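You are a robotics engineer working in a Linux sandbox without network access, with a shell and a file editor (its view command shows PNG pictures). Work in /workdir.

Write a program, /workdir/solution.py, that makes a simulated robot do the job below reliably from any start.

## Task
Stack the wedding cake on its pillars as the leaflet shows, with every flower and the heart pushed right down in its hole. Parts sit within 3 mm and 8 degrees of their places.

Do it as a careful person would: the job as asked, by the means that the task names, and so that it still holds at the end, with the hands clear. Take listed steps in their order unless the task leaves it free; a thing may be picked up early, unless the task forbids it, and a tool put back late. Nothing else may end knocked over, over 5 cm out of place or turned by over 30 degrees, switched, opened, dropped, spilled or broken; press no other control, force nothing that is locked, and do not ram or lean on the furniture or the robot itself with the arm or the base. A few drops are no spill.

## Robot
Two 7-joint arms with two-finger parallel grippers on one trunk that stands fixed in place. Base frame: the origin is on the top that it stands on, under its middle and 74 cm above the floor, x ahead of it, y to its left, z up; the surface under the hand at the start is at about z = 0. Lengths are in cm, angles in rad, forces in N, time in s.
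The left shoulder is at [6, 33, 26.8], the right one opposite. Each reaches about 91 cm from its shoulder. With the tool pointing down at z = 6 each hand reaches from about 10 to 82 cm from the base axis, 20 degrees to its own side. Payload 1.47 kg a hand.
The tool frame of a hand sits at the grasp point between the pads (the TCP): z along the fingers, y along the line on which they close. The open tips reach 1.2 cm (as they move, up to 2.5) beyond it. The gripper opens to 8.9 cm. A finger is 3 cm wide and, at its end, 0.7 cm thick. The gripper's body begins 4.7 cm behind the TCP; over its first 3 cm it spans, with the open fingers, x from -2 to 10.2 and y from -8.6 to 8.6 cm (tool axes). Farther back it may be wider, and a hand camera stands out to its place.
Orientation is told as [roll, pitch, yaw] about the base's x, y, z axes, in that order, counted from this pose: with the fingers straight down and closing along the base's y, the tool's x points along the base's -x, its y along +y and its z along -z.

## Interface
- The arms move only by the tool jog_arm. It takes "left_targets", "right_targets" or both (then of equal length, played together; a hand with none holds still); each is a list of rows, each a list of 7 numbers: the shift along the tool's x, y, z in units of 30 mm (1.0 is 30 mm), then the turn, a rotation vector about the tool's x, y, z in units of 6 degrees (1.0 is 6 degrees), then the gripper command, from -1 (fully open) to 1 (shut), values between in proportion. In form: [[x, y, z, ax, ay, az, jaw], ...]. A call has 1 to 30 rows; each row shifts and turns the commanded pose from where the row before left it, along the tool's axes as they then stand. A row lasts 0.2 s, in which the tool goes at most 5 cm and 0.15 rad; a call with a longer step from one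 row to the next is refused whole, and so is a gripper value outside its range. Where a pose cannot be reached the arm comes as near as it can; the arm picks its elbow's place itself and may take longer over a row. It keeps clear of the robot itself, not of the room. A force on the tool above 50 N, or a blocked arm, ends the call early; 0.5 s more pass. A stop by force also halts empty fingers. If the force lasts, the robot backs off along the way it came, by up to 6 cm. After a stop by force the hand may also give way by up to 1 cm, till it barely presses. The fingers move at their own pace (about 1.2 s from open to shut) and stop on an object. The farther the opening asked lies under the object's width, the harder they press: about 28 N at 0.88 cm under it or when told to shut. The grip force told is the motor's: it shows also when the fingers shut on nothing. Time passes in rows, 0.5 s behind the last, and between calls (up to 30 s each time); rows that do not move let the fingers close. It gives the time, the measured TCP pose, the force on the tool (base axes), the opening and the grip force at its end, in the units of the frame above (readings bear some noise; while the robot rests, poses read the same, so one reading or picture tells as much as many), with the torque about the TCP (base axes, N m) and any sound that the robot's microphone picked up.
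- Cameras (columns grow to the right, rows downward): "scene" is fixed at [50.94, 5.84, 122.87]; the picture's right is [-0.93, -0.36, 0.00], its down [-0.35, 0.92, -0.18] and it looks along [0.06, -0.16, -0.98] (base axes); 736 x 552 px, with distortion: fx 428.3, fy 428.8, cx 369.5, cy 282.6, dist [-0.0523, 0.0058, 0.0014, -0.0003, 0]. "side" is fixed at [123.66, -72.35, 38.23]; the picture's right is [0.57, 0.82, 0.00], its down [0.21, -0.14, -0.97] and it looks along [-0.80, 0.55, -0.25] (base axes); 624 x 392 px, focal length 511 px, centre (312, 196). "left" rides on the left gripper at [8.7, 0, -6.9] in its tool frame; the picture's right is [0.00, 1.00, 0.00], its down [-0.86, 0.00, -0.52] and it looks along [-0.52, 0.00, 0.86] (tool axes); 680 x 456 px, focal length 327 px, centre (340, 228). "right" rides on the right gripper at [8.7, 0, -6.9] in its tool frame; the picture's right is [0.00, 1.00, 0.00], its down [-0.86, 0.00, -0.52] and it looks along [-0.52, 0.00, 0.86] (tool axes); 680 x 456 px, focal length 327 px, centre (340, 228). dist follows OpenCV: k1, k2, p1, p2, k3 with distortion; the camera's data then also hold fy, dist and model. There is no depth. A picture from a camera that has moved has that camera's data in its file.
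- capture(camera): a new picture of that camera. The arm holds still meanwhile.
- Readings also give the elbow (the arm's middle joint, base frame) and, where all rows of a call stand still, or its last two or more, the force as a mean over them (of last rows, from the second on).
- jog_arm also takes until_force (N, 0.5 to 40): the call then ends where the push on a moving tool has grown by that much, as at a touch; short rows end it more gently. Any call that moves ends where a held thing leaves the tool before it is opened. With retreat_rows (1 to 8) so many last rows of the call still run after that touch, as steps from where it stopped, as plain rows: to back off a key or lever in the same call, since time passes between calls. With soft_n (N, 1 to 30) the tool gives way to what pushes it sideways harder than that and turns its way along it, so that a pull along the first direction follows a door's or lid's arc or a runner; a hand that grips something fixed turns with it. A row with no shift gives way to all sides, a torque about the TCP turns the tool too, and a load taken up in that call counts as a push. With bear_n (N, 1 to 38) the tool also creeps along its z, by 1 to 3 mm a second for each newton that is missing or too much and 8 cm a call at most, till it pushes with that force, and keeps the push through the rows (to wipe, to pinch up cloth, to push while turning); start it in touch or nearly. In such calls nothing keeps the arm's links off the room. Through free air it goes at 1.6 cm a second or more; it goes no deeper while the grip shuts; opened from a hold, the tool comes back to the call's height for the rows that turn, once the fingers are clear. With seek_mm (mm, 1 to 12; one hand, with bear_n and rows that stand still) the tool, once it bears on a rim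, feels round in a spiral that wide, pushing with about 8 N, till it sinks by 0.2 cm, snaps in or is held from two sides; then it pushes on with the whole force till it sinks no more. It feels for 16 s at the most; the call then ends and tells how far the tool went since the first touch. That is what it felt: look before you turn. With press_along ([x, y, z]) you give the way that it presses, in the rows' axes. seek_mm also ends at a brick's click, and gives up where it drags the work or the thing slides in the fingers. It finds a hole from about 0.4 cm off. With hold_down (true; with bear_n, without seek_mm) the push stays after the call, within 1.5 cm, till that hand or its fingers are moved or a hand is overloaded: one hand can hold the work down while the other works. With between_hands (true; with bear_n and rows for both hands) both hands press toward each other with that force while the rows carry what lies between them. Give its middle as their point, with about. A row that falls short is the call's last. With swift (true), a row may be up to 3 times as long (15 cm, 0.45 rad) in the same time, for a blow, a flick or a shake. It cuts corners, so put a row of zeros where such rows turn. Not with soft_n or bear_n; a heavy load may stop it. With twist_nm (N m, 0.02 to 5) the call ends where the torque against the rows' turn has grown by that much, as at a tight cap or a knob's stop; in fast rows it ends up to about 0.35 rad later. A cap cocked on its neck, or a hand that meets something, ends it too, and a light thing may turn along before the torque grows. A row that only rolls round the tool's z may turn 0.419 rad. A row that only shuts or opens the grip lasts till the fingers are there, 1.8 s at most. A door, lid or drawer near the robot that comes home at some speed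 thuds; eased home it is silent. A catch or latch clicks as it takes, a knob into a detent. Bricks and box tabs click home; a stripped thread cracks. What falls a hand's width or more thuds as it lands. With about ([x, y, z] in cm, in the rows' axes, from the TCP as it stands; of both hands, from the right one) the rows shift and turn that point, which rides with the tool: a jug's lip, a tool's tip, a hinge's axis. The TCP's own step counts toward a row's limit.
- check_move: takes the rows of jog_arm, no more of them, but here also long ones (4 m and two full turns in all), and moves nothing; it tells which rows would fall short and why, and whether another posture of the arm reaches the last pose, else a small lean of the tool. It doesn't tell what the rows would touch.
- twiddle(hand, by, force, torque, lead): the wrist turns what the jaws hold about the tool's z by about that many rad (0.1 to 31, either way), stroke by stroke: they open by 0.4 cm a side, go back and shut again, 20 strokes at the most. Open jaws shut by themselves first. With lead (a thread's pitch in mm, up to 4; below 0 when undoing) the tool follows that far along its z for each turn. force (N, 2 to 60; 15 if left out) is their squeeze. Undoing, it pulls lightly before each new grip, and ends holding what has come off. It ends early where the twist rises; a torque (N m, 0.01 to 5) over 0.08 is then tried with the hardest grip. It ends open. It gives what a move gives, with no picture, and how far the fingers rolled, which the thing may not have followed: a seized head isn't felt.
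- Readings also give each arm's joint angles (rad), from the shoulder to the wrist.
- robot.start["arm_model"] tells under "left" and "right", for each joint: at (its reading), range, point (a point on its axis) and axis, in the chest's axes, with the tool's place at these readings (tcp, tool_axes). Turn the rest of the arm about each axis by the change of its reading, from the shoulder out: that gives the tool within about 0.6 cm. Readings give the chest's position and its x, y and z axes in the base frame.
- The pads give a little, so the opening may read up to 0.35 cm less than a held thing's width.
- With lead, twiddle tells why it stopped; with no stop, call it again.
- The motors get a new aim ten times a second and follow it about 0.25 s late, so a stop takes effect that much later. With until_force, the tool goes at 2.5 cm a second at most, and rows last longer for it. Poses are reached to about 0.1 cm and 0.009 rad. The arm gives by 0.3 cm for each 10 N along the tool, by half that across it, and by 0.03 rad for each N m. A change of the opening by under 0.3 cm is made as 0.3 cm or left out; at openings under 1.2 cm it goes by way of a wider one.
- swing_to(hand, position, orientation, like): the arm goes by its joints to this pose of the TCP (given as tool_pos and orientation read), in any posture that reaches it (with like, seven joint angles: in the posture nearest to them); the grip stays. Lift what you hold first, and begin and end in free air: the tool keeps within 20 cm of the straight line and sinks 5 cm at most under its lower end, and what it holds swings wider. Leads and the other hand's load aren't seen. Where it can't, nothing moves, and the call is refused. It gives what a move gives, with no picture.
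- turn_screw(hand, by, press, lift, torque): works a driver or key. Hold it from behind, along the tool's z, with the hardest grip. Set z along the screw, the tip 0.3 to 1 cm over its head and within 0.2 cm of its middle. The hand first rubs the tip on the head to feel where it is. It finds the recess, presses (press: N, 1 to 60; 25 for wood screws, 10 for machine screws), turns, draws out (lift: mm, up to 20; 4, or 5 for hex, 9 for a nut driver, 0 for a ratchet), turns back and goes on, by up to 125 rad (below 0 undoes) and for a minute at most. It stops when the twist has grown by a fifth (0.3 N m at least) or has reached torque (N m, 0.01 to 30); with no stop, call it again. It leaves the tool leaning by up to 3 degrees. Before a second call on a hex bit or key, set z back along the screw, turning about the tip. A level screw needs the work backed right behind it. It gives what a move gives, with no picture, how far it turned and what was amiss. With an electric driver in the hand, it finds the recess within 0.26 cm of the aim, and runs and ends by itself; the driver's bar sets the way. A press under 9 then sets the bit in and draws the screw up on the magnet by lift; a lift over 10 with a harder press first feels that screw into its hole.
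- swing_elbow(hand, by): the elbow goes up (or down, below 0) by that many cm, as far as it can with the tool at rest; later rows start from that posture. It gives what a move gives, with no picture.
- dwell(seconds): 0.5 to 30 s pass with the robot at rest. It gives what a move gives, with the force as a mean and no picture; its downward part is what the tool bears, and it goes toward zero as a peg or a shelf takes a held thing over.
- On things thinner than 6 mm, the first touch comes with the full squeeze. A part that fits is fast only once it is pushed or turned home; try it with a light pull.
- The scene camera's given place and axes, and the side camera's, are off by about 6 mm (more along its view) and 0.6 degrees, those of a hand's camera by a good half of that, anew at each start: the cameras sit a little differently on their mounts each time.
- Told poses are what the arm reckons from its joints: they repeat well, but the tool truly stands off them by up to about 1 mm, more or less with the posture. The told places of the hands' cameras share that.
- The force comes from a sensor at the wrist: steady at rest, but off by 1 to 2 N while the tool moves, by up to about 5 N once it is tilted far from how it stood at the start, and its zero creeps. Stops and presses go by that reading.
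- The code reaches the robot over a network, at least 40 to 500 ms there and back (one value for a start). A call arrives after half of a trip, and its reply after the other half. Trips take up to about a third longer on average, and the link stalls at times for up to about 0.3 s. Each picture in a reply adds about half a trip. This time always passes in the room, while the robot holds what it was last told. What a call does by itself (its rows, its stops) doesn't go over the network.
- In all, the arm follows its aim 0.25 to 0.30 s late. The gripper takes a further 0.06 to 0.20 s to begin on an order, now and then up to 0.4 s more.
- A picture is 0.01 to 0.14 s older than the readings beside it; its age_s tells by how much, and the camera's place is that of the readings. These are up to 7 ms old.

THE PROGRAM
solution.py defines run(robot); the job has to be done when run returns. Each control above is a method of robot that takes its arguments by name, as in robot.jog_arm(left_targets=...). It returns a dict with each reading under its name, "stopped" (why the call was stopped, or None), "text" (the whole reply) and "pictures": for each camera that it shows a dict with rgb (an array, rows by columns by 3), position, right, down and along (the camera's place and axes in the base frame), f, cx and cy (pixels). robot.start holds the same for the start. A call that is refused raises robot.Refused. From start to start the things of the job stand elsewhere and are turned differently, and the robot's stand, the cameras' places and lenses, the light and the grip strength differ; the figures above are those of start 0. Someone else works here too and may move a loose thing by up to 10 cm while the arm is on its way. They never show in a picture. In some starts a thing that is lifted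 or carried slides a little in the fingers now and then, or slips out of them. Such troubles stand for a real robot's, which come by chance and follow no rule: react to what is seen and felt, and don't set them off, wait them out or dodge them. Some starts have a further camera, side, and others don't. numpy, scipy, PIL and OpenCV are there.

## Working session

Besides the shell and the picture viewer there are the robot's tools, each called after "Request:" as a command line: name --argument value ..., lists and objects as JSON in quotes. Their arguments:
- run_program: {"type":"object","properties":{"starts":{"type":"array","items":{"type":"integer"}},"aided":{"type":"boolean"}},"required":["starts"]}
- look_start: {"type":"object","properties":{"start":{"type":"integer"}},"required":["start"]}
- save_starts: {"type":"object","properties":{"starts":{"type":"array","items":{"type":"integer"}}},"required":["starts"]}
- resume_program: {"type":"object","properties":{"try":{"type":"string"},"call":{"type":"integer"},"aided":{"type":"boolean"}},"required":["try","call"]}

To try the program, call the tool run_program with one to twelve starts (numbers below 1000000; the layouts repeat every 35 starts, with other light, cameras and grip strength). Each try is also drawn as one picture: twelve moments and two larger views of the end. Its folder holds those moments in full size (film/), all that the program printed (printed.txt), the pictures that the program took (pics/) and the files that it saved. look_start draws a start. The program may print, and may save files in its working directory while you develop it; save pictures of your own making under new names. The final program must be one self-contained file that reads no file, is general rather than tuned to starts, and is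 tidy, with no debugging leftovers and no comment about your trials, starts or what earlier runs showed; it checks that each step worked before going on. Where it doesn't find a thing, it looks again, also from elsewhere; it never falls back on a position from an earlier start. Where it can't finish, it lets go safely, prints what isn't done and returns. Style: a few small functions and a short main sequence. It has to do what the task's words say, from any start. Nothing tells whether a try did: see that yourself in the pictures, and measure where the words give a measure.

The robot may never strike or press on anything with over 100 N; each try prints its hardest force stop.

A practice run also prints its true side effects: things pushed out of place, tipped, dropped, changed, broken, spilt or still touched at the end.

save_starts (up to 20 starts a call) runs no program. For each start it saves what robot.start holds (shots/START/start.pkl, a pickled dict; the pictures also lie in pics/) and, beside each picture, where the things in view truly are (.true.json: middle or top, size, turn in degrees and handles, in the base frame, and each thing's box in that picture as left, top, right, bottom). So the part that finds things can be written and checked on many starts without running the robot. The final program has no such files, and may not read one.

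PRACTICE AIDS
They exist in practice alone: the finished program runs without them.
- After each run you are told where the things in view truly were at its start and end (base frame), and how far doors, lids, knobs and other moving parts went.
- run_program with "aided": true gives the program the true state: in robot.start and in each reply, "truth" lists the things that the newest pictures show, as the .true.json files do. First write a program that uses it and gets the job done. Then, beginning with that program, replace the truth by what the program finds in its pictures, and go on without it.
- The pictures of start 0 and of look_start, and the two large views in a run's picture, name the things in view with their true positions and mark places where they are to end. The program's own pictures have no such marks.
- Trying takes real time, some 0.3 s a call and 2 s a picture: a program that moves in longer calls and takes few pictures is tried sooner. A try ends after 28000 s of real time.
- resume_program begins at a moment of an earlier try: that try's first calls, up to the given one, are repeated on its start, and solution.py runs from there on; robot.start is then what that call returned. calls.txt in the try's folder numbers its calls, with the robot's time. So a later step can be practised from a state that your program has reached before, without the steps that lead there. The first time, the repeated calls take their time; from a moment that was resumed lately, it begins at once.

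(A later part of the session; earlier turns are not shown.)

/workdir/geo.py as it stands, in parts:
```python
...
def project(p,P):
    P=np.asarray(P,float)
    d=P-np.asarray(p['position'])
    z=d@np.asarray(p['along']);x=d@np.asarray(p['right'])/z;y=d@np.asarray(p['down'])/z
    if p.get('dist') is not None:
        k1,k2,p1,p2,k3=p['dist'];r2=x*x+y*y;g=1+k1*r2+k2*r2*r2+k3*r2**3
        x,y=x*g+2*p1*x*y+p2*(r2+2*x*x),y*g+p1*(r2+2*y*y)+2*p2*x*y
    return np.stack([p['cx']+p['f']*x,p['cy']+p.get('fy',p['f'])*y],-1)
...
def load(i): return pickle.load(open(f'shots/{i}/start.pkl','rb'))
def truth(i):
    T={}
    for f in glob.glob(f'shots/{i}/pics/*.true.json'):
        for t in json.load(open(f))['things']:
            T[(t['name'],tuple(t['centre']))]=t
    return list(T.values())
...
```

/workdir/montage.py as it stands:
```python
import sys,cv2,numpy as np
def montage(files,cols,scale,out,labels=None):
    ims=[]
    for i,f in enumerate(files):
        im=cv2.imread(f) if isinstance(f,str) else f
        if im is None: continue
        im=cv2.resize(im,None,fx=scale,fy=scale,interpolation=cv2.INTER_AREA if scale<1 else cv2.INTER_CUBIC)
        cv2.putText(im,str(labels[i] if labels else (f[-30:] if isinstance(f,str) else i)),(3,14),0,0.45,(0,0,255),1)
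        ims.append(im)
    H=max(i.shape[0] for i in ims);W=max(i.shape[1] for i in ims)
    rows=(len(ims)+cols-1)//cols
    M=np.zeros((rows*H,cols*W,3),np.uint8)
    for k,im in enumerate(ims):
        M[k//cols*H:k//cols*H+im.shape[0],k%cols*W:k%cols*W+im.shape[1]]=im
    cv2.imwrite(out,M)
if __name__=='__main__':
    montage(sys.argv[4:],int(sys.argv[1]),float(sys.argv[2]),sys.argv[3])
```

View /workdir/tmp/m.png

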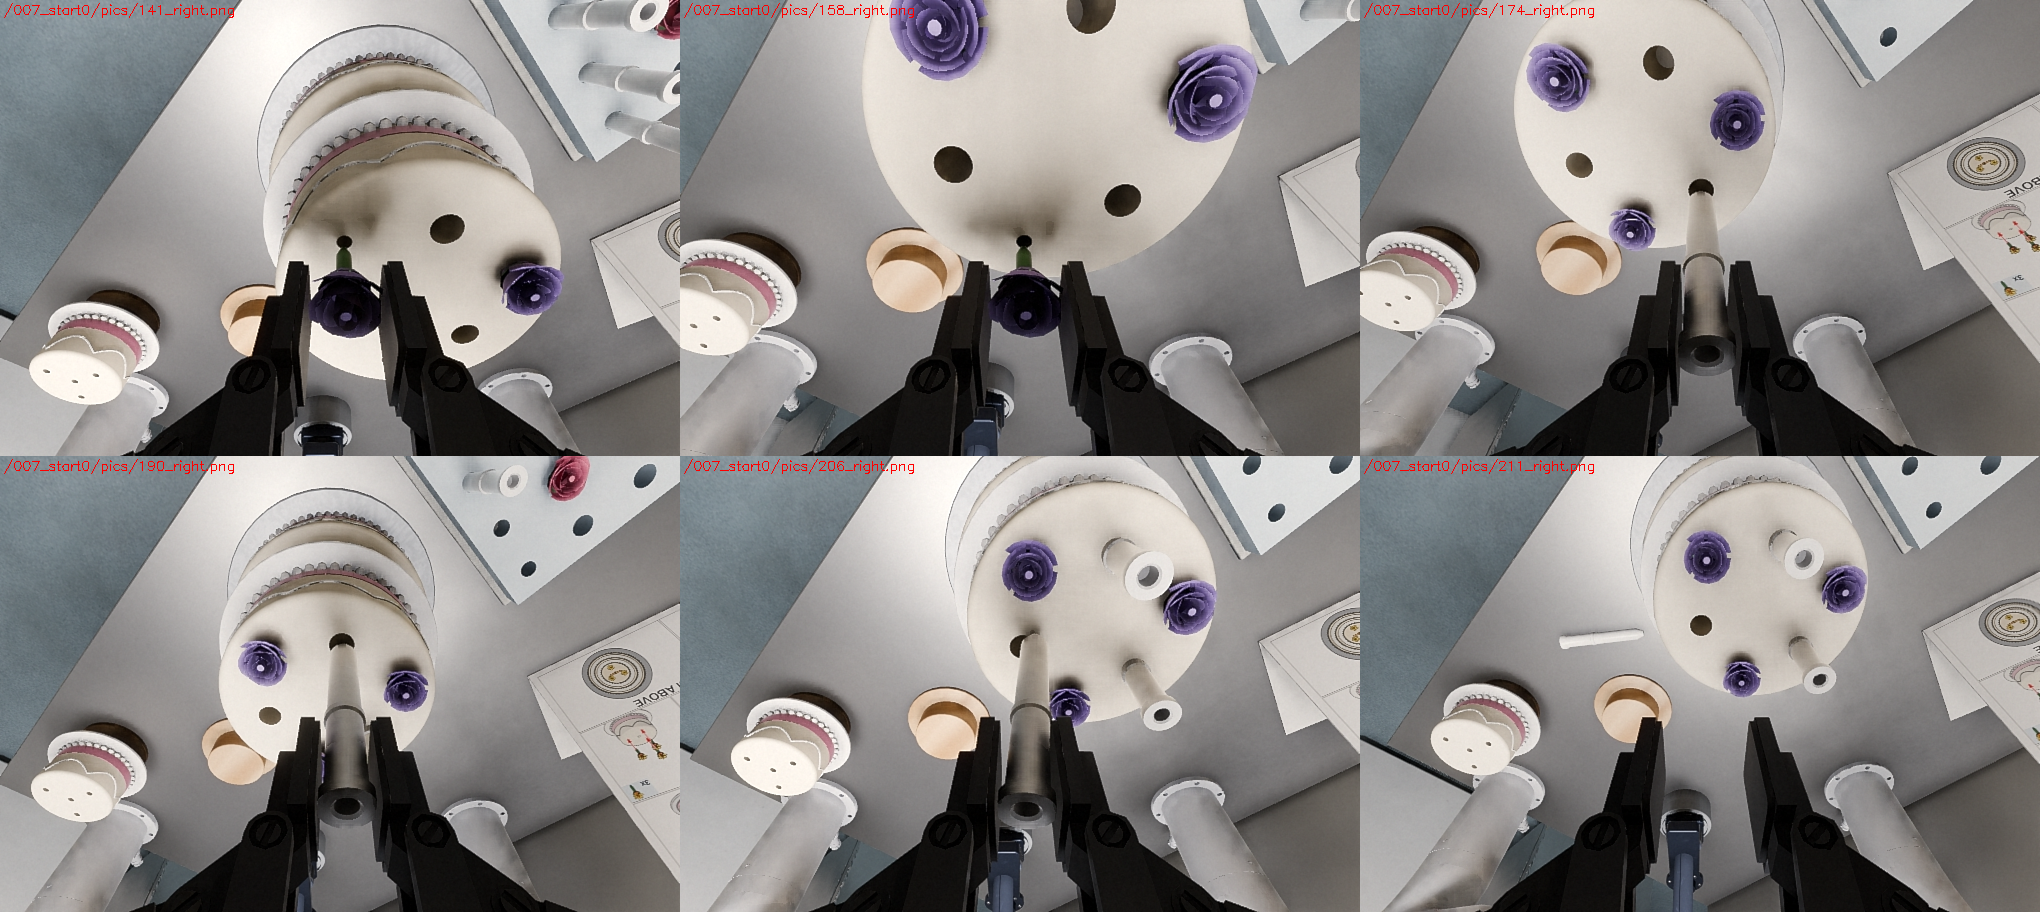

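```bash
mkdir -p /workdir/src && cd /workdir && cat > src/a_kit.py <<'EOF'
"""Builds the pillared wedding cake that the leaflet shows. Lengths are in cm, angles in degrees."""
from dataclasses import dataclass, field
from functools import cached_property
from itertools import product

import cv2
import numpy as np
from scipy.ndimage import map_coordinates
from scipy.optimize import least_squares
from scipy.spatial import cKDTree
from scipy.spatial.transform import Rotation

X, Y, UP = np.eye(3)


class Trouble(Exception):
    """A step could not be done."""


# ---------------------------------------------------------------- the kit

@dataclass(frozen=True)
class Kind:
    """A sort of part that goes into a hole, tip first."""
    name: str
    colour: str
    length: float
    width: float    # where it is gripped
    head: float     # from its top to the middle of its head or cap
    bite: float     # how far the finger tips reach past that middle
    shank: float    # radius of its stem or shaft
    hole: float     # radius of its hole
    sink: float     # how deep it goes into a tier
    racked: float   # height of its tip in the rack


RED = Kind("large rose", "red", 4.7, 3.4, 0.85, 0.9, 0.3, 0.35, 2.4, 1.2)
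PURPLE = Kind("small rose", "purple", 4.3, 2.8, 0.65, 0.9, 0.3, 0.35, 2.4, 1.2)
DAISY = Kind("daisy", "yellow", 4.0, 2.4, 0.45, 0.85, 0.3, 0.35, 2.4, 1.2)
HEART = Kind("heart", "gold", 9.3, 0.65, 1.7, 1.5, 0.3, 0.35, 2.4, 1.2)
LONG = Kind("long pillar", "white", 13.1, 2.25, 0.2, 2.7, 0.88, 0.945, 7.45, 0.8)
SHORT = Kind("short pillar", "white", 11.5, 1.95, 0.2, 2.7, 0.72, 0.78, 6.55, 0.8)
FLOWERS = (RED, PURPLE, DAISY)

RACK_TOP = 3.6
RACK_HALF = (11.8, 11.2)
RACK_SLOTS = [(kind, x, y) for y, row in ((8.4, (SHORT, LONG, LONG, LONG)), (2.8, (SHORT, RED, RED, RED)),
                                          (-2.8, (SHORT, PURPLE, PURPLE, PURPLE)), (-8.4, (HEART, DAISY, DAISY, DAISY)))
              for x, kind in zip((9, 3, -3, -9), row)]
STAND_TOP = 4.0


def turn(axis, degrees):
    return Rotation.from_rotvec(np.multiply.outer(np.radians(degrees), axis)).as_matrix()


def heading(degrees):
    return turn(UP, degrees) @ X


def bearing(vector):
    return np.degrees(np.arctan2(vector[..., 1], vector[..., 0]))


def wrap(degrees, period=360):
    return (degrees + period / 2) % period - period / 2


def unit(vector):
    return vector / norm(vector)[..., None]


def norm(vector):
    return np.linalg.norm(vector, axis=-1)


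def ring(kind, radius, first):
    return [(kind, *radius * heading(first + 120 * k)[:2]) for k in range(3)]


def solid(at, low, high, radius=0.0, half=(0, 0), yaw=0.0):
    """An upright box with rounded corners; without `half` it is a cylinder."""
    return [at[0], at[1], low, high, radius, *half, np.radians(yaw)]


@dataclass(eq=False)
class Holder:
    """A tier or the rack: a thing with holes for parts in its top."""
    name: str
    slots: list         # kind, x, y in its own frame
    height: float       # from its underside to its top
    radius: float = 0.0
    plate: float = 0.0  # radius of its plate
    base: np.ndarray = None
    yaw: float = 0.0
    filled: set = field(default_factory=set)

    def hole(self, slot):
        return self.base + turn(UP, self.yaw) @ [*self.slots[slot][1:], self.height]

    def part(self, slot):
        """The part of this slot as it stands when it is right down."""
        kind = self.slots[slot][0]
        depth = kind.sink if self.plate else self.height - kind.racked
        return Part(kind, self.hole(slot) - depth * UP, -UP, heading(self.yaw + 90))

    def solids(self):
        low = self.base[2]
        if self.plate:
            body = [solid(self.base, low, low + self.height, self.radius), solid(self.base, low, low + 1, self.plate)]
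        else:
            body = [solid(self.base, 0, self.height, 0, RACK_HALF, self.yaw), solid(self.base, 0, 0.6, 0.7, RACK_HALF, self.yaw)]
        return body + [piece for slot in self.filled for piece in self.part(slot).solids()]


@dataclass(eq=False)
class Part:
    """A part's pose, in the base frame or, while it is held, in the tool's."""
    kind: Kind
    tip: np.ndarray
    axis: np.ndarray            # from its top to its tip
    face: np.ndarray = None     # across the heart's faces

    def along(self, from_top):
        return self.tip - np.multiply.outer(self.kind.length - np.asarray(from_top), self.axis)

    @property
    def head(self):
        return self.along(self.kind.head)

    def moved(self, shift, rotation):
        return Part(self.kind, shift + rotation @ self.tip, rotation @ self.axis, rotation @ self.face)

    def solids(self):
        kind, top = self.kind, self.along(0)
        if abs(self.axis[2]) < 0.7:
            rise = max(kind.width / 2, 0.5)
            return [solid((top + self.tip) / 2, self.head[2] - rise, self.head[2] + rise,
                          2.4 if kind is HEART else rise, (kind.length / 2 - rise, 0), bearing(self.axis))]
        low, high = sorted((top[2], self.tip[2]))
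        if kind is HEART:
            return [solid(top, low, high, 0.6, (0, 1.9), bearing(self.face))]
        return [solid(top, low, high, kind.width / 2)]


def new_kit():
    rack = Holder("rack", RACK_SLOTS, RACK_TOP)
    tiers = [Holder("bottom tier", ring(RED, 7.47, -90) + ring(LONG, 5.98, 90), 8.7, 10.0, 12.5),
             Holder("middle tier", ring(PURPLE, 5.16, -90) + ring(SHORT, 4.27, 90), 6.9, 7.5, 9.3),
             Holder("top tier", ring(DAISY, 3.08, -90) + [(HEART, 0, 0)], 6.2, 5.0, 6.8)]
    return rack, tiers


EOF
cat > src/b_arm.py <<'EOF'
# ---------------------------------------------------------------- arms

FULL_GAP = 8.87
TOOL_DOWN = np.diag([-1.0, 1.0, -1.0])
CAMERA_AT = np.array([8.7, 0.0, -6.9])
CAMERA_SLANT = 31.1


def tool(yaw, tilt=0.0):
    """Fingers down, camera looking toward `yaw`; a positive tilt leans the fingers that way too."""
    return turn(UP, yaw) @ turn(Y, -np.asarray(tilt)) @ TOOL_DOWN


def tip_reach(gap):
    """How far the finger tips stand beyond the TCP."""
    return 5.5 * np.sqrt(1 - ((gap / 2 - 0.9) / 5.5) ** 2) - 3


def hand_balls(gap):
    """The hand as balls (x, y, z, radius) in the tool's frame."""
    tip, balls = tip_reach(gap), []
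    for side in (-1, 1):
        for back, out, radius, span in ((0.2, 0.2, 0.2, 1.3), (0.2, 0.5, 0.2, 1.3), (1.1, 0.4, 0.4, 1.1), (2.2, 0.7, 0.7, 0.8),
                                        (3.4, 1.0, 0.9, 0.7), (4.8, 1.7, 1.2, 0.5), (6.4, 2.2, 1.4, 0.5), (8.4, 2.4, 1.7, 0.4)):
            balls += [(x, side * (gap / 2 + out), tip - back, radius) for x in (-span, 0, span)]
        balls += [(0, side * 1.5, -7, 2.2), (0, side * 2, -11, 3.6), (-4.5, side, -12, 2.5), (7.4, side, -8.5, 1.3), (9.7, side, -7.1, 1.3)]
    return np.array(balls + [(5, 0, -10.5, 1.2), (0, 0, -15, 4.2), (0, 0, -20, 4.8), (0, 0, -25, 5.2)])


def clearance(centres, radii, solids):
    """The least distance between the balls of each pose and the solids."""
    x, y, low, high, radius, half_x, half_y, yaw = np.array(solids, np.float32).T
    centres = centres.astype(np.float32)[..., None]
    dx, dy, z = centres[..., 0, :] - x, centres[..., 1, :] - y, centres[..., 2, :]
    u = np.abs(dx * np.cos(yaw) + dy * np.sin(yaw)) - half_x
    v = np.abs(dy * np.cos(yaw) - dx * np.sin(yaw)) - half_y
    side = np.hypot(u.clip(0), v.clip(0)) + np.maximum(u, v).clip(None, 0) - radius
    level = np.maximum(low - z, z - high)
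    distance = np.hypot(side.clip(0), level.clip(0)) + np.maximum(side, level).clip(None, 0)
    return (distance.min(-1) - radii).min(-1)


def rows_between(start, goal, jaw, step, count=None):
    """The rows of jog_arm for a straight move."""
    (p0, r0), (p1, r1) = start, goal
    spin = Rotation.from_matrix(r0.T @ r1).as_rotvec(degrees=True)
    count = count or int(max(norm(p1 - p0) / step, norm(spin) / (2 * step))) + 1
    frames = [r0 @ Rotation.from_rotvec(spin * k / count, degrees=True).as_matrix() for k in range(count)]
    return [[*map(float, frame.T @ (p1 - p0) / count / 3), *map(float, spin / count / 6), jaw] for frame in frames]


class Chain:
    """An arm's kinematics, for many postures at once."""

    def __init__(self, start, name):
        model, axes = start["arm_model"][name], np.array(start["chest axes"])
        self.zero = np.array(model["at"])
        self.points = np.array(model["point"]) @ axes + start["chest position"]
        self.axes = unit(np.array(model["axis"]) @ axes)
        self.tcp = np.array(model["tcp"]) @ axes + start["chest position"]
        self.frame = Rotation.from_matrix((np.array(model["tool_axes"]) @ axes).T).as_matrix()
        self.low, self.high = np.array(model["range"]).T + np.array([[0.05], [-0.05]])
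        self.high[0] = 1.7      # farther round, the shoulder meets the table's back panel
        self.low[3] = 0.3       # the elbow stays a little bent
        self.low[6], self.high[6] = -2.7, 2.7

    def forward(self, q):
        """Tool positions and rotations, and the joints' points and axes."""
        rotation, shift, points, axes = np.tile(np.eye(3), (len(q), 1, 1)), np.zeros((len(q), 3)), [], []
        for point, axis, angle in zip(self.points, self.axes, (q - self.zero).T):
            points.append(rotation @ point + shift)
            axes.append(rotation @ axis)
            rotation = rotation @ turn(axis, np.degrees(angle))
            shift = points[-1] - rotation @ point
        return rotation @ self.tcp + shift, rotation @ self.frame, np.stack(points, 1), np.stack(axes, 1)

    def inverse(self, position, rotation, q, steps=30, elbow_up=0.0):
        """Postures near q for these poses, and whether each gets there."""
        for step in range(steps + 1):
            at, frame, points, axes = self.forward(q)
            error = np.c_[(position - at) / 30, Rotation.from_matrix(rotation @ frame.swapaxes(1, 2)).as_rotvec()]
            if step == steps:
                return q, norm(error) < 0.004
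            jacobian = np.concatenate([np.cross(axes, at[:, None] - points) / 30, axes], 2)
            undo = jacobian @ np.linalg.inv(jacobian.swapaxes(1, 2) @ jacobian + 5e-4 * np.eye(6))
            wish = -q * [0, 0, 1, 0, 0.1, 0, 0] * elbow_up * (step < steps - 8)
            change = wish + np.einsum("nij,nj->ni", undo, error - np.einsum("nij,ni->nj", jacobian, wish))
            q = np.clip(q + change / np.maximum(1, np.abs(change).max(1) / 0.4)[:, None], self.low, self.high)

    def postures(self, position, rotation, side):
        """The most natural posture for each pose, and its awkwardness (inf where there is none)."""
        swivel = side * np.radians(bearing(position - 24 * rotation[:, :, 2] - self.points[0]))
        seeds = np.array([[[q1, 0.1, 0, 1.6, q5, 1.2, q7] for q1 in swivel]
                          for q5, q7 in ((0, 0), (0, 2), (0, -2), (1.5, 0), (-1.5, 0))])
        count = len(seeds)
        q, reached = self.inverse(np.tile(position, (count, 1)), np.tile(rotation, (count, 1, 1)), seeds.reshape(-1, 7), 36, 0.5)
        cost = np.abs(q[:, 2]) + 0.2 * np.abs(q[:, 4]) + (np.abs(q[:, 6]) - 1.8).clip(0) + (0.7 - q[:, 3]).clip(0)
        cost = np.where(reached, cost, np.inf).reshape(count, -1)
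        return q.reshape(count, -1, 7)[cost.argmin(0), np.arange(len(position))], cost.min(0)


EOF
cat > dev/explore1.py <<'EOF'
import sys,time;sys.path.insert(0,'.')
exec(open('src/a_kit.py').read()+open('src/b_arm.py').read())
import geo
s=geo.load(0);C={h:Chain(s,h) for h in('left','right')}
t=time.time()
P=np.array([[57,-32.1,13.5],[77.4,-28.7,6.4],[73.4,-32.7,30.5],[81.4,-26.2,3]]);R=np.array([tool(180)]*4)
q,c=C['right'].postures(P,R,1);print(q.round(2),c,time.time()-t)
q,c=C['left'].postures(P*[1,-1,1],R,-1);print(q.round(2),c)
print(C['right'].forward(q[:1])[2].round(1))
def cradle(c,Rp,phi,tilt,g=6,e=1.6,out=0):
    u=heading(phi);R=tool(phi+180*(tilt>0),tilt)
    return c+(np.sqrt(Rp**2-g*g/4)+out)*u-R@[-1.55*np.sign(tilt),0,tip_reach(g)-e],R
for i in (0,3,6,15,18,20,21,22,23,30):
    T={t['name']:t for t in geo.truth(i)}
    B,M,Tp=[T[n+' cake tier'] for n in('bottom','middle','top')]
    print(i,B['centre'],B.get('turn',B.get('yaw')),M['centre'],Tp['centre'],[k for k in B if k not in('name','centre')] if i==0 else '')
EOF
python3 dev/explore1.py
```

```text
[[ 0.02  0.24  0.    2.02  0.    0.88  0.02]
 [ 0.06  1.16  0.    0.72  0.    1.27  0.06]
 [ 0.    1.    0.    0.31 -0.    1.83  0.  ]
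 [ 0.09  1.4   0.    0.36 -0.    1.37  0.09]] [4.15385232e-06 2.94605751e-05            inf            inf] 0.01335000991821289
[[ 0.02  0.24 -0.    2.02 -0.    0.88  0.02]
 [ 0.06  1.15 -0.    0.72 -0.    1.27  0.06]
 [ 0.    0.98 -0.    0.35  0.    1.81  0.  ]
 [ 0.09  1.4  -0.    0.36  0.    1.37  0.09]] [1.11428108e-05 4.29390656e-06            inf            inf]
[[[  6.  -33.   26.8]
  [  6.  -33.   26.8]
  [ 13.  -32.9  55.3]
  [ 18.1 -32.8  54. ]
  [ 49.4 -32.2  38.2]
  [ 49.4 -32.2  38.2]
  [ 57.  -32.1  28.5]]]
0 [47.6, -6.6, 4.4] 138.0 [24.1, 8.0, 7.0] [24.3, 28.3, 6.7] ['size', 'yaw', 'tilt', 'foot_top_z', 'box']
3 [50.4, -3.8, 4.4] -139.0 [24.5, 6.3, 7.0] [24.8, 26.6, 6.7] 
6 [47.3, -5.9, 4.4] -130.0 [24.1, 7.4, 7.0] [26.0, 27.6, 6.7] 
15 [44.1, -7.8, 4.4] -138.0 [20.6, 8.7, 7.0] [24.2, 28.7, 6.7] 
18 [43.6, -10.9, 4.4] 135.0 [19.2, 2.6, 7.0] [21.2, 22.8, 6.7] 
20 [48.5, -4.8, 4.4] -126.0 [22.7, 7.1, 7.0] [24.3, 27.3, 6.7] 
21 [35.4, -9.8, 4.4] 136.0 [16.6, 6.9, 7.0] [19.6, 26.7, 6.7] 
22 [45.9, -4.7, 4.4] -134.0 [20.2, 8.1, 7.0] [24.2, 28.0, 6.7] 
23 [46.6, -5.2, 4.4] 49.0 [21.7, 8.1, 7.0] [24.3, 28.3, 6.7] 
30 [46.6, -6.5, 4.4] 47.0 [23.1, 6.5, 7.0] [22.6, 26.8, 6.7] 
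```

```bash
cd /workdir && cat > dev/explore2.py <<'EOF'
import sys,time;sys.path.insert(0,'.')
exec(open('src/a_kit.py').read()+open('src/b_arm.py').read())
import geo
s=geo.load(0);C={h:Chain(s,h) for h in('left','right')}
def cradle(c,Rp,phi,tilt,g=6,e=1.6,out=0):
    u=heading(phi);R=tool(phi+180*(tilt>0),tilt)
    return c+(np.sqrt(Rp**2-g*g/4)+out)*u-R@[-1.55*np.sign(tilt),0,tip_reach(g)-e],R
PH=np.arange(-10,131,5)
def feas(h,c,Rp,solids,tilt,dzs):
    ok=np.ones(len(PH),bool)
    for dz in dzs:
        W=[cradle(c+dz*UP,Rp,ph+180*(h=='right'),tilt) for ph in PH];P=np.array([w[0] for w in W]);R=np.array([w[1] for w in W])
        q,cost=C[h].postures(P,R,1 if h=='right' else -1)
        B=hand_balls(6);cl=clearance(P[:,None]+B[:,:3]@R.swapaxes(1,2),B[:,3],solids)
        ok&=np.isfinite(cost)&(cl>.5)
    return ok
print(' '*22+''.join(str(abs(p)//10%10) if p%10==0 else ' ' for p in PH))
for i in (0,3,6,15,18,21,23,30):
    T={t['name']:t for t in geo.truth(i)}
    B,M,Tp=[T[n+' cake tier'] for n in('bottom','middle','top')]
    rack,tiers=new_kit()
    for t,d,z in zip(tiers,(B,M,Tp),(0,4,4)): t.base=np.array([*d['centre'][:2],z]);t.yaw=d['yaw']
    fixed=[solid((0,0),-5,0,200),solid((0,0),0,60,5)]
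    print('layout',i,'turn',wrap(B['yaw']-M['yaw'],120),B['centre'],M['centre'])
    for name,t,c,others,dzs in (('mid pick',tiers[1],tiers[1].base,tiers[0].solids()+tiers[2].solids(),(0,13)),('mid dest',tiers[1],tiers[0].base+14.3*UP,[],(0,3)),
        ('top pick',tiers[2],tiers[2].base,[solid(tiers[1].base,0,4,4)],(0,25)),('top dest',tiers[2],tiers[0].base+26.2*UP,[],(0,3))):
        if name[0]=='t' and i not in (3,21): continue
        print(' ',name,' | '.join(h[0]+str(tl).rjust(3)+' '+''.join('#' if o else '.' for o in feas(h,c,t.plate,fixed+others,tl,dzs)) for h,tl in (('right',-20),('right',-35),('right',25),('left',25),('left',-20),('left',-35))))
EOF
python3 dev/explore2.py
```

```text
                      1 0 1 2 3 4 5 6 7 8 9 0 1 2 3
layout 0 turn -4.0 [47.6, -6.6, 4.4] [24.1, 8.0, 7.0]
  mid pick r-20 ##.........################## | r-35 #..........################.. | r 25 #..........################.. | l 25 ..###########...............# | l-20 ...##########................ | l-35 .......######................
  mid dest r-20 ############################# | r-35 ############################# | r 25 ########..################### | l 25 ......####################### | l-20 ....######################### | l-35 .......######################
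layout 3 turn -40.0 [50.4, -3.8, 4.4] [24.5, 6.3, 7.0]
  mid pick r-20 #.........################### | r-35 ..........####...############ | r 25 ..........#####.############# | l 25 ....#########...............# | l-20 ..###########................ | l-35 ......#######................
  mid dest r-20 ############################# | r-35 ############################# | r 25 ########..################### | l 25 ......####################### | l-20 .....######################## | l-35 ........#####################
  top pick r-20 ############################# | r-35 ############################# | r 25 ###############....########## | l 25 #####################........ | l-20 ............########......... | l-35 .....................##......
  top dest r-20 ############################# | r-35 ############################# | r 25 #######....################## | l 25 ........####################. | l-20 .......###################### | l-35 .........####################
layout 6 turn -26.0 [47.3, -5.9, 4.4] [24.1, 7.4, 7.0]
  mid pick r-20 #..........################## | r-35 #..........####.##########... | r 25 #..........################.. | l 25 ..##########................# | l-20 ..##########................. | l-35 .......#####.................
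  mid dest r-20 ############################# | r-35 ############################# | r 25 ########..################### | l 25 .....######################## | l-20 ....######################### | l-35 .......######################
layout 15 turn -30.0 [44.1, -7.8, 4.4] [20.6, 8.7, 7.0]
  mid pick r-20 #............################ | r-35 #............###..#########.. | r 25 #............#############... | l 25 .##########.................. | l-20 ..##########................. | l-35 ........###..................
  mid dest r-20 ############################# | r-35 ############################# | r 25 ############################# | l 25 ....########################. | l-20 ..########################### | l-35 ......#######################
layout 18 turn -1.0 [43.6, -10.9, 4.4] [19.2, 2.6, 7.0]
  mid pick r-20 ............##.....########## | r-35 .....................######.. | r 25 ............####.##########.. | l 25 ..##########................. | l-20 ############................. | l-35 ...#########.................
  mid dest r-20 ############################# | r-35 #######....################## | r 25 ############################# | l 25 .....#######################. | l-20 ...########################## | l-35 ......#######################
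layout 21 turn 0.0 [35.4, -9.8, 4.4] [16.6, 6.9, 7.0]
  mid pick r-20 ................#######.....# | r-35 .....................#....... | r 25 ................#.####....... | l 25 ..#########.................. | l-20 .###########................. | l-35 ......#####..................
  mid dest r-20 ########.....################ | r-35 ####............############# | r 25 ############################# | l 25 ##########################..# | l-20 ############################# | l-35 .############################
  top pick r-20 ############################# | r-35 ############################# | r 25 ################....######### | l 25 #################............ | l-20 ............####............. | l-35 .............................
  top dest r-20 ############################# | r-35 ############################# | r 25 ########....################# | l 25 #########################.... | l-20 ############################# | l-35 ..###########################
layout 23 turn 34.0 [46.6, -5.2, 4.4] [21.7, 8.1, 7.0]
  mid pick r-20 #...........################# | r-35 #...........###..###########. | r 25 #...........################. | l 25 ..##########..............##. | l-20 ..##########................. | l-35 .......#####.................
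  mid dest r-20 ############################# | r-35 ############################# | r 25 #########.################### | l 25 ....######################### | l-20 ...########################## | l-35 ......#######################
layout 30 turn 23.0 [46.6, -6.5, 4.4] [23.1, 6.5, 7.0]
  mid pick r-20 #..........################## | r-35 #..........###....########... | r 25 ...........################.. | l 25 ..############............... | l-20 ..############............... | l-35 ......#######................
  mid dest r-20 ############################# | r-35 ############################# | r 25 ########..################### | l 25 .....######################## | l-20 ...########################## | l-35 .......######################
```

```bash
cd /workdir && cat > dev/pole.py <<'EOF'
import sys;sys.path.insert(0,'.')
from geo import *
from montage import montage
ims=[]
for i in (0,3,18,21):
    s=load(i)
    for c in ('side','scene'):
        p=s['pictures'][c];im=p['rgb'][...,::-1].copy();k=3
        c0=project(p,[0,0,18]).astype(int);x0,y0=max(0,c0[0]-80),max(0,c0[1]-90)
        im=cv2.resize(im[y0:y0+180,x0:x0+160],None,fx=k,fy=k,interpolation=cv2.INTER_CUBIC)
        for z in (0,10,20,30,40):
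            a=np.linspace(0,6.3,24);uv=(project(p,np.c_[5*np.cos(a),5*np.sin(a),np.full(24,z)])-[x0,y0]+.5)*k
            for u in uv: cv2.circle(im,tuple(u.astype(int)),1,(0,0,255),-1)
        ims.append(im)
montage(ims,4,1,'tmp/m.png')
EOF
python3 dev/pole.py
```

```text
(no output)
```

View /workdir/tmp/m.png

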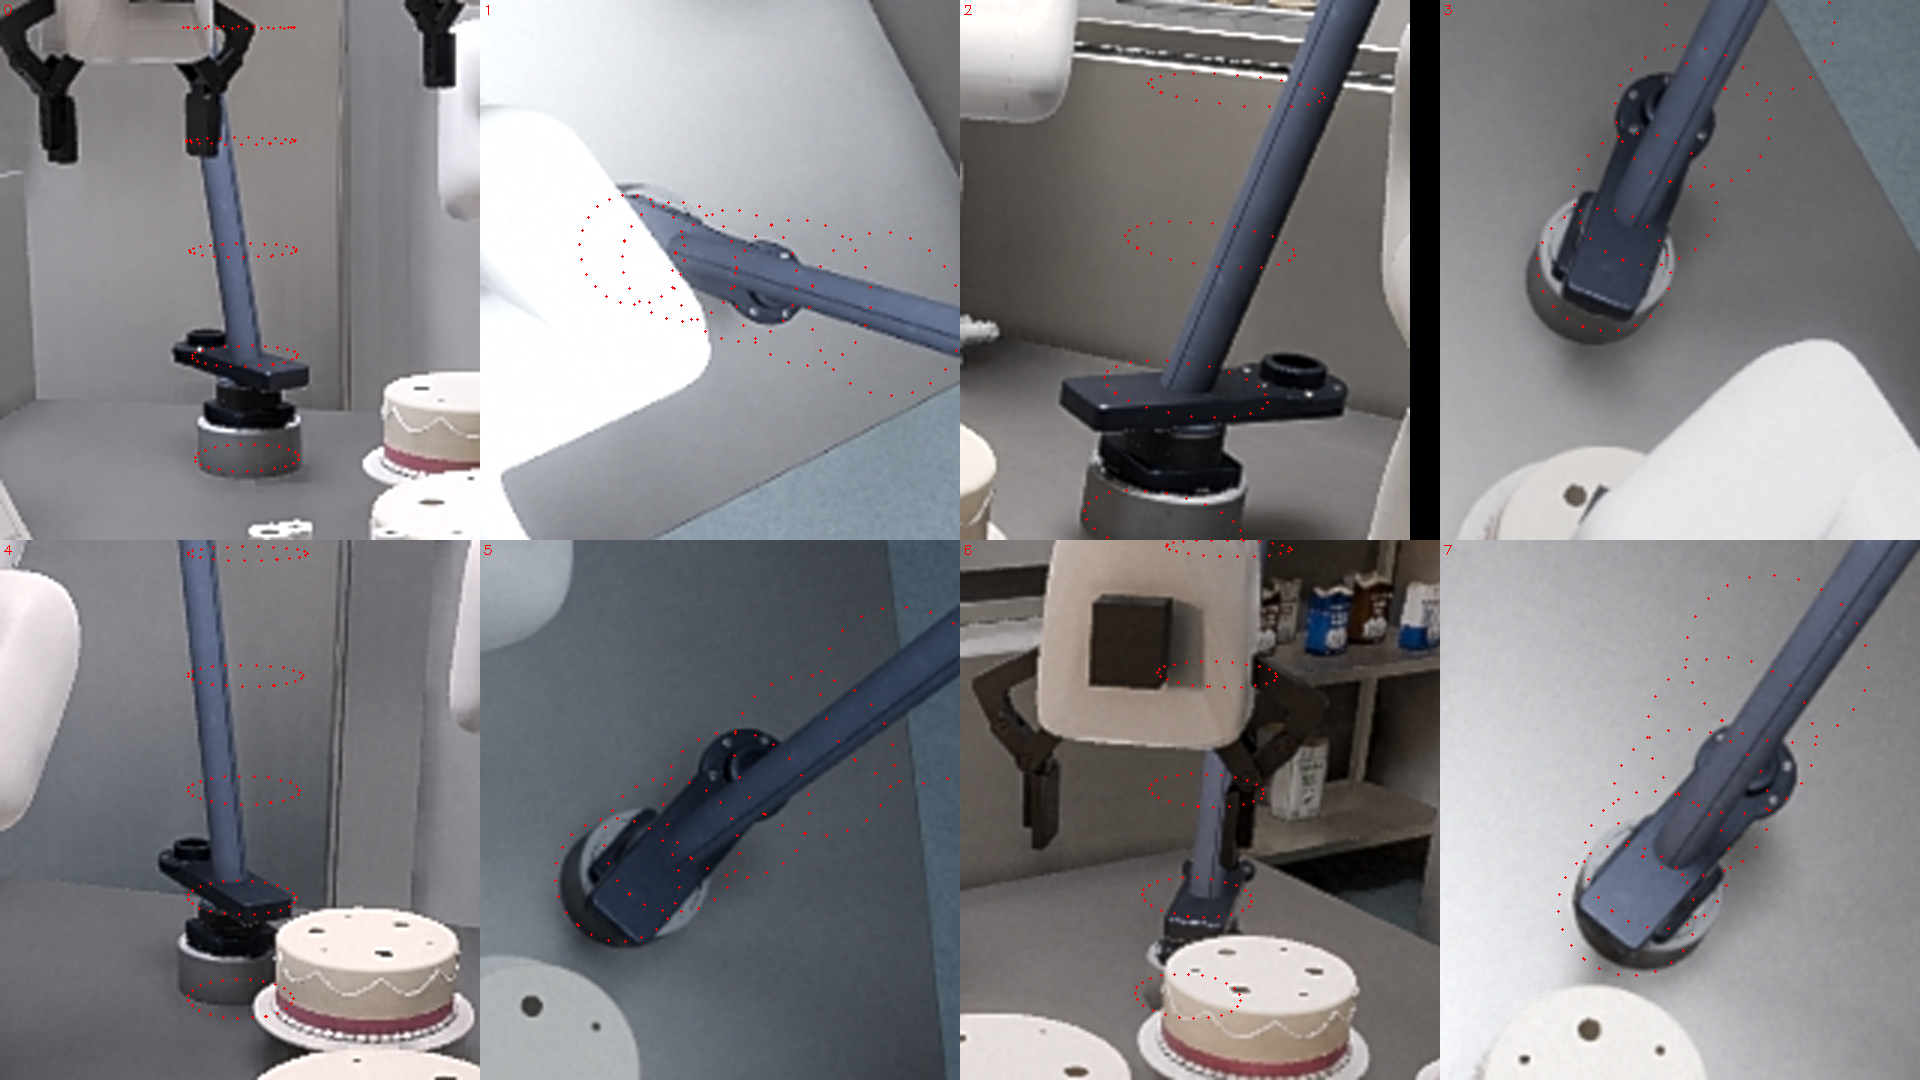

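```bash
cd /workdir && sed -i 's/fixed=\[solid((0,0),-5,0,200),solid((0,0),0,60,5)\]/fixed=[solid((0,0),-5,0,200),solid((0,0),0,7.5,5.2),solid((-3,0),7,10,0,(10,2.8))]+[solid((1.5-.25*z,0),z-5,z+5,3) for z in (15,25,35,45)]/' dev/explore2.py && sed -i "s/('right',-35),('right',25),('left',25),('left',-20),('left',-35)/('right',-14),('right',20),('left',25),('left',17),('left',-20)/; s/if name\[0\]=='t' and i not in (3,21): continue/if name!='mid pick': continue/" dev/explore2.py && python3 dev/explore2.py; cat > dev/handov.py <<'EOF'
import sys;sys.path.insert(0,'.')
exec(open('src/a_kit.py').read()+open('src/b_arm.py').read())
from geo import *
from montage import montage
ims=[]
for i in range(40):
    s=load(i)
    for c,h in (('side','left'),('side','right'),('left','right'),('right','left')):
        p=s['pictures'][c];P=np.array(s[h+'_tool_pos']);R=Rotation.from_euler('xyz',s[h+'_orientation']).as_matrix()@TOOL_DOWN
        d=(P+[0,0,8]-p['position'])@p['along']
        if d<5: continue
        c0=project(p,P+[0,0,9]);H,W=p['rgb'].shape[:2];r=p['f']*17/d
        if not(r*.7<c0[0]<W-r*.7 and r*.7<c0[1]<H-r*.7): continue
        k=200/r;M=np.array([[k,0,200-k*c0[0]],[0,k,200-k*c0[1]]]);im=cv2.warpAffine(p['rgb'][...,::-1],M,(400,400),flags=cv2.INTER_CUBIC)
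        for b in hand_balls(8.87):
            Q=P+R@b[:3];u=M@[*project(p,Q),1];cv2.circle(im,tuple(u.astype(int)),int(k*p['f']*b[3]/((Q-p['position'])@p['along'])),(0,0,255),1)
        ims.append((d,im))
ims.sort(key=lambda a:a[0]);print([round(a[0]) for a in ims])
montage([a[1] for a in ims[:10]],5,1,'tmp/m.png')
EOF
python3 dev/handov.py
```

```text
                      1 0 1 2 3 4 5 6 7 8 9 0 1 2 3
layout 0 turn -4.0 [47.6, -6.6, 4.4] [24.1, 8.0, 7.0]
  mid pick r-20 ############################# | r-14 ############################# | r 20 ###........####..##########.. | l 25 ..###########...............# | l 17 .#############............... | l-20 ...##########................
layout 3 turn -40.0 [50.4, -3.8, 4.4] [24.5, 6.3, 7.0]
  mid pick r-20 ############################# | r-14 ############################# | r 20 ##........#####.############# | l 25 ....#########...............# | l 17 ....##########............... | l-20 ..###########................
layout 6 turn -26.0 [47.3, -5.9, 4.4] [24.1, 7.4, 7.0]
  mid pick r-20 ############################# | r-14 ############################# | r 20 ##........#####.###########.. | l 25 ..##########................# | l 17 ..###########................ | l-20 ..##########.................
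layout 15 turn -30.0 [44.1, -7.8, 4.4] [20.6, 8.7, 7.0]
  mid pick r-20 #.............############### | r-14 #...#######...############### | r 20 #.............##.##########.. | l 25 .##########.................. | l 17 ############................. | l-20 ..##########.................
layout 18 turn -1.0 [43.6, -10.9, 4.4] [19.2, 2.6, 7.0]
  mid pick r-20 ...................########## | r-14 ..............#...########### | r 20 ..............##.##########.. | l 25 ..##########................. | l 17 ..###########..............## | l-20 ############.................
layout 21 turn 0.0 [35.4, -9.8, 4.4] [16.6, 6.9, 7.0]
  mid pick r-20 ..................#####.....# | r-14 ..................########### | r 20 ..................#####...... | l 25 ..#########.................. | l 17 .###########................. | l-20 .###########.................
layout 23 turn 34.0 [46.6, -5.2, 4.4] [21.7, 8.1, 7.0]
  mid pick r-20 #..#######..################# | r-14 #.#########.################# | r 20 #...........####.###########. | l 25 ..##########..............##. | l 17 ..##########................# | l-20 ..##########.................
layout 30 turn 23.0 [46.6, -6.5, 4.4] [23.1, 6.5, 7.0]
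  mid pick r-20 ############################# | r-14 ############################# | r 20 ##........#####..##########.. | l 25 ..############............... | l 17 ..############..............# | l-20 ..############...............
[82, 87, 101, 115, 126, 127, 127, 127, 129, 132, 132, 133, 138, 138, 139, 148]
```

View /workdir/tmp/m.png

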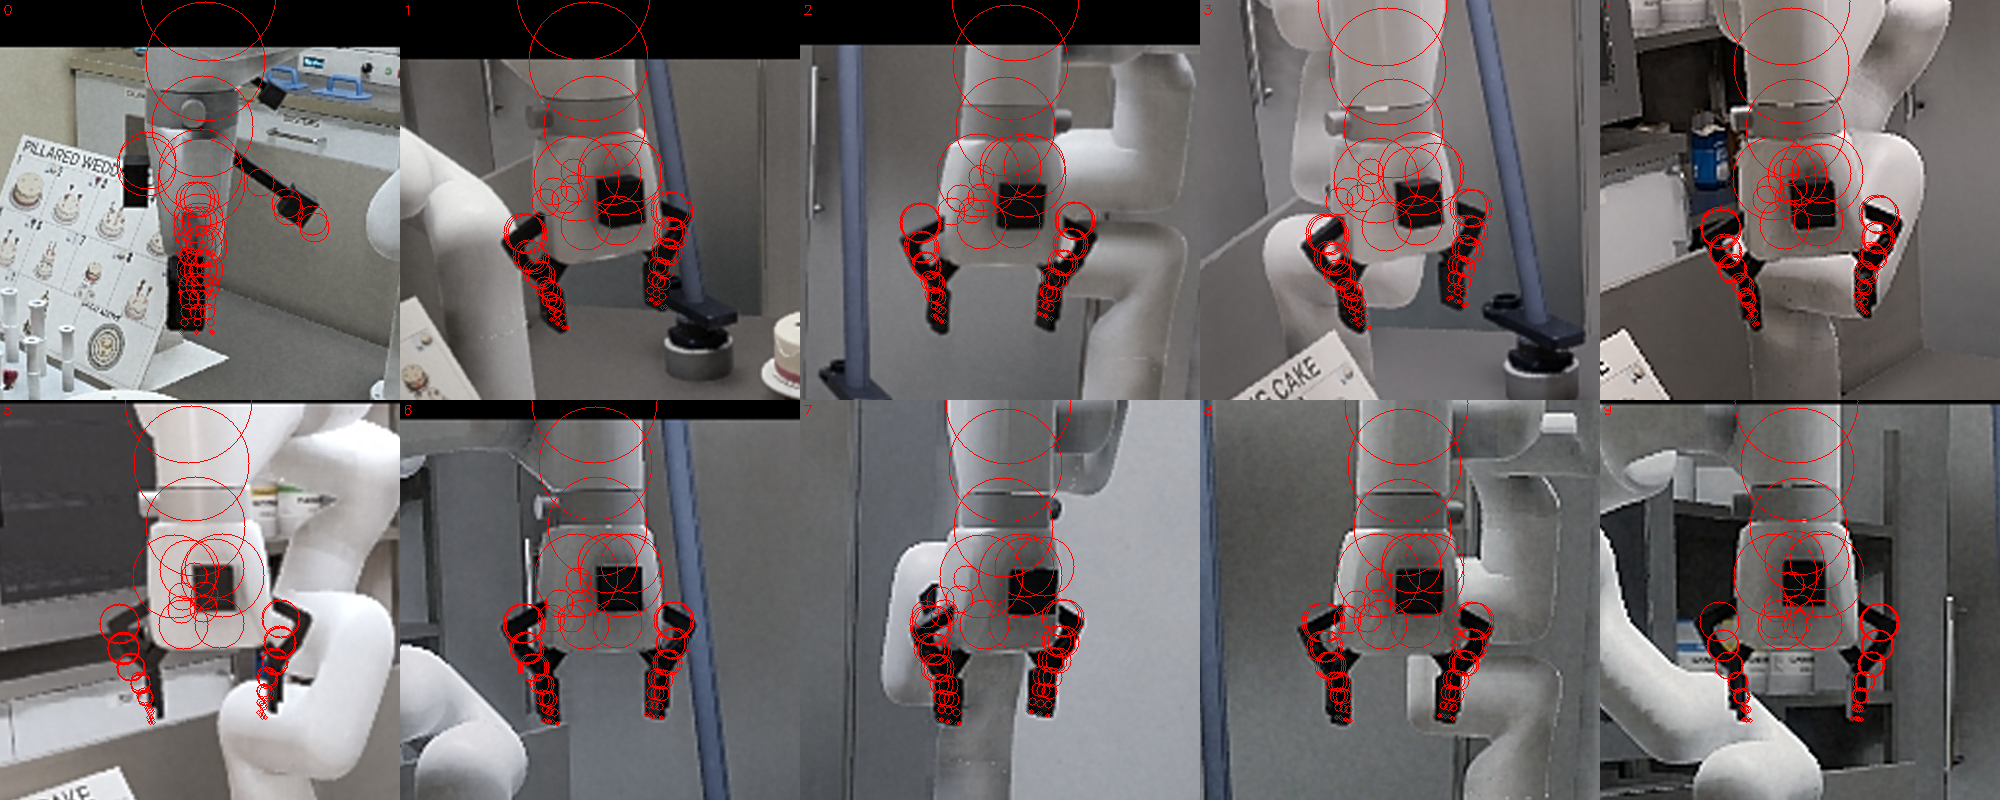

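```bash
cd /workdir && cat > dev/explore3.py <<'EOF'
import sys,time;sys.path.insert(0,'.')
exec(open('src/a_kit.py').read()+open('src/b_arm.py').read())
import geo
s=geo.load(0);C={h:Chain(s,h) for h in('left','right')}
def cradle(Rp,tilt,lean,g,e=1.7):
    R=turn(X,lean)@tool(180*(tilt>0),tilt)
    E=np.array([[-1.55*np.sign(tilt),s*g/2,tip_reach(g)-e] for s in(-1,1)])@R.T
    z=E[:,2].mean();E=E+np.outer((z-E[:,2])/R[2,2],R[:,2])
    ch=E[1]-E[0];n=unit(np.cross(ch,UP));n*=np.sign(n[0])
    c=E.mean(0)-n*np.sqrt(Rp**2-ch@ch/4);T=turn(UP,-bearing(n))
    return -T@c,T@R
PH=np.arange(-10,131,5)
def feas(h,c,Rp,solids,tilt,lean,g,dzs):
    ok=np.ones(len(PH),bool);p,r=cradle(Rp,tilt,lean,g);T=turn(UP,PH+180*(h=='right'));cl=np.full(len(PH),9.)
    for dz in dzs:
        P=c+dz*UP+T@p;R=T@r
        q,cost=C[h].postures(P,R,1 if h=='right' else -1)
        B=hand_balls(g);cl=np.minimum(cl,clearance(P[:,None]+B[:,:3]@R.swapaxes(1,2),B[:,3],solids))
        ok&=np.isfinite(cost)
    return np.where(ok,cl,-9)
fixed=[solid((0,0),0,7.5,5.2),solid((-3,0),7,10,0,(10,2.8))]+[solid((1.5-.25*z,0),z-5,z+5,3) for z in (15,25,35,45)]
def st(v): return ''.join('-' if o==-9 else '.' if o<0 else str(int(min(o*2,9))) for o in v)
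if __name__=='__main__':
  for i in map(int,sys.argv[1:]):
    T={t['name']:t for t in geo.truth(i)}
    B,M,Tp=[T[n+' cake tier'] for n in('bottom','middle','top')]
    rack,tiers=new_kit()
    for t,d,z in zip(tiers,(B,M,Tp),(0,4,4)): t.base=np.array([*d['centre'][:2],z]);t.yaw=d['yaw']
    print('layout',i,'turn',wrap(B['yaw']-M['yaw'],120),B['centre'],M['centre'])
    print(' '*8+''.join(str(abs(p)//10%10) if p%10==0 else ' ' for p in PH))
    S=fixed+tiers[0].solids()+tiers[2].solids()
    for h,tl in (('right',-14),('right',-22),('right',18),('left',15),('left',25),('left',-14)):
        print(h[0],str(tl).rjust(3),' ',' | '.join(st(feas(h,tiers[1].base,9.3,S,tl,ln,5,(0,13))) for ln in(-24,-12,0,12,24)))
EOF
python3 dev/explore3.py 3 15 18 21 23; python3 -c "
import geo
for i in range(35):
    T={t['name']:t for t in geo.truth(i)}
    B,M,Tp=[T.get(n+' cake tier') for n in('bottom','middle','top')]
    print(i,M['centre'][:2],round((B['yaw']-M['yaw']+60)%120-60),end='; ')
"
```

```text
layout 3 turn -40.0 [50.4, -3.8, 4.4] [24.5, 6.3, 7.0]
        1 0 1 2 3 4 5 6 7 8 9 0 1 2 3
r -14   11122356899999999999999865444 | 44333345678999999999999987554 | 55544444456789999999999999766 | 66665433334467899999999999987 | 98777542111224568999999999998
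r -22   .....124679999999999998653211 | 21000012356799999999999976543 | 44311111124578999999999998654 | 54442110001245799999999999986 | 86555310.....2356999999999988
r  18   .......15--9999999999997543.. | 2.......147---99999999998653. | 42.......04678---999999998762 | 651.......0357899---999999985 | 8751.......023457999-99999988
l  15   .03789865320...-----.-------7 | ..047999864310....---..---346 | ...0478998653200....---.00--- | ....1567998754311.......--.0- | .....1457898653221.........--
l  25   ..378986420....----...------- | ..04689975320.....---...----- | ...04579986431......------0-3 | ....145689864310.......------ | .....0235798653210........---
l -14   ------------..--------------7 | --------864310.00------------ | -5556789987532100111--------- | 655455679997543211121110----- | 44444456789865322122211....--
layout 15 turn -30.0 [44.1, -7.8, 4.4] [20.6, 8.7, 7.0]
        1 0 1 2 3 4 5 6 7 8 9 0 1 2 3
r -14   ....0112112356899999987654444 | 0..00111200124578999999876666 | 31..0011010.01246799999988777 | 642001111000..023579999999988 | 86432122110....01246899999998
r -22   .......0.01245799999865321111 | 0.......0..012468999998754333 | 30...........0235799999876644 | 641...........013579999998775 | 96421.00.........135799999988
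r  18   .........1--4679999997652.... | 0..........0---68999998751... | 30...........02---999999841.. | 6420..........0135---9999740. | 86421...........0235799999730
l  15   7999975320..----------------- | 489999864310..------------67- | 14899999753210...------01---7 | .15799999754321.....-----013- | ..25789998754321........-----
l  25   799986421....---------------- | 48999985320....-------------- | 047899986431.....------------ | .1468999865320......--------- | ..13468998753210.......------
l -14   ----------.------------------ | ---------31000--------------- | -8899999753210001------------ | 66789999975432111212--------- | 4456789998754321222110..-----
layout 18 turn -1.0 [43.6, -10.9, 4.4] [19.2, 2.6, 7.0]
        1 0 1 2 3 4 5 6 7 8 9 0 1 2 3
r -14   ......--..0246899999987654444 | ..........--13579999999765555 | .............0-----9999987665 | ..............0246999--999877 | ...............0246999999--87
r -22   ......-------6899999975432111 | ..........-----89999998754433 | .............------9999976544 | ..............0257-----998765 | ...............02579-------77
r  18   .......-----46899999986541... | ............1--899999997641.. | .............03---9999998640. | ..............0247--999999730 | ...............024799-999-873
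l  15   25899865320..----..------4552 | .268999864310...---..---234-- | ..2689998753200...---...---45 | ...3678999754321......-...--- | ...03568998653221........----
l  25   2589986420...-----..------564 | .26799975320....---...------- | ..25689986431......-----.-1-- | ...256799864320......------1- | ....2346898653210.......-----
l -14   ----------0.-------------4552 | ------9864310.0-------------5 | 666789998753210001----------- | 5555678999754321112111------- | 4444456899865322112211...----
layout 21 turn 0.0 [35.4, -9.8, 4.4] [16.6, 6.9, 7.0]
        1 0 1 2 3 4 5 6 7 8 9 0 1 2 3
r -14   ..............01365310...0112 | ................1355310...012 | .................024643211112 | 1..................1465432222 | 310.................145543322
r -22   ...............2464210......0 | ................135421.....00 | .................-255310....0 | 0..................2464321000 | 20..................245442111
r  18   ...........--..1464310....... | .............---1354310...... | ................---45321..... | 0..................---532.... | 21..................24-442...
l  15   4567975320------------------8 | 345799864310-------.----23--- | 1235799975320..------..------ | .012468997543110..------..--- | ..012468987532110.....-------
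l  25   456796421..------------------ | 23578986420..---------------- | .02468986431...-------------- | ..023689975320....----------- | ...0135799753210......-------
l -14   --------2-------------------8 | -------64310----------------- | 12357999754210.-------------- | .012468997643210011---------- | ..01246898754211112110-------
layout 23 turn 34.0 [46.6, -5.2, 4.4] [21.7, 8.1, 7.0]
        1 0 1 2 3 4 5 6 7 8 9 0 1 2 3
r -14   ..011123334578999999998655444 | 00112223222346799999999876556 | 21122232221123568999999998766 | 53222322211001346799999999987 | 86433332210..0013468999999988
r -22   ......01123568999999986532111 | 0....001001235689999999865433 | 20.00..000.012457999999987654 | 5310010.....01235799999999876 | 864211210......01357999999988
r  18   .........--568999999997642... | 00.......012---899999998752.. | 200.......00134--99999999751. | 5310........012457---99999851 | 86430.........0123579-9999984
l  15   15899864310..------.--------- | .269999754210..------.----56- | ..2689998643100...-----00---- | ...3679998654211.....----012- | ...03568998643221........----
l  25   1589975320...---------------- | .26899975310....------------- | ..25789975420.....----------- | ...256899864310......-------- | ....2346898643210.......-----
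l -14   ----------0------------------ | ---------421000-------------- | -66789998643100011----------- | 655667999865422111221-------- | 4444567899864322222110...----
0 [24.1, 8.0] -4; 1 [21.4, 9.2] -6; 2 [24.1, 7.3] 2; 3 [24.5, 6.3] -40; 4 [24.5, 8.0] 0; 5 [22.4, 6.8] 0; 6 [24.1, 7.4] -26; 7 [22.5, 5.9] 4; 8 [22.1, 7.2] 6; 9 [22.2, 7.5] 2; 10 [20.7, 2.7] -2; 11 [22.9, 5.6] -2; 12 [22.0, 6.6] -1; 13 [23.3, 7.3] -3; 14 [22.4, 7.6] -10; 15 [20.6, 8.7] -30; 16 [19.9, 3.4] -8; 17 [20.4, 8.7] 10; 18 [19.2, 2.6] -1; 19 [23.3, 8.3] -2; 20 [22.7, 7.1] -23; 21 [16.6, 6.9] 0; 22 [20.2, 8.1] -25; 23 [21.7, 8.1] 34; 24 [23.0, 6.5] 4; 25 [24.4, 7.6] -3; 26 [23.1, 6.1] -4; 27 [23.8, 6.3] -2; 28 [22.8, 6.7] -4; 29 [19.0, 4.0] -2; 30 [23.1, 6.5] 23; 31 [19.4, 4.5] -10; 32 [22.8, 5.8] 3; 33 [24.5, 6.3] 0; 34 [23.5, 7.3] -9; 
```

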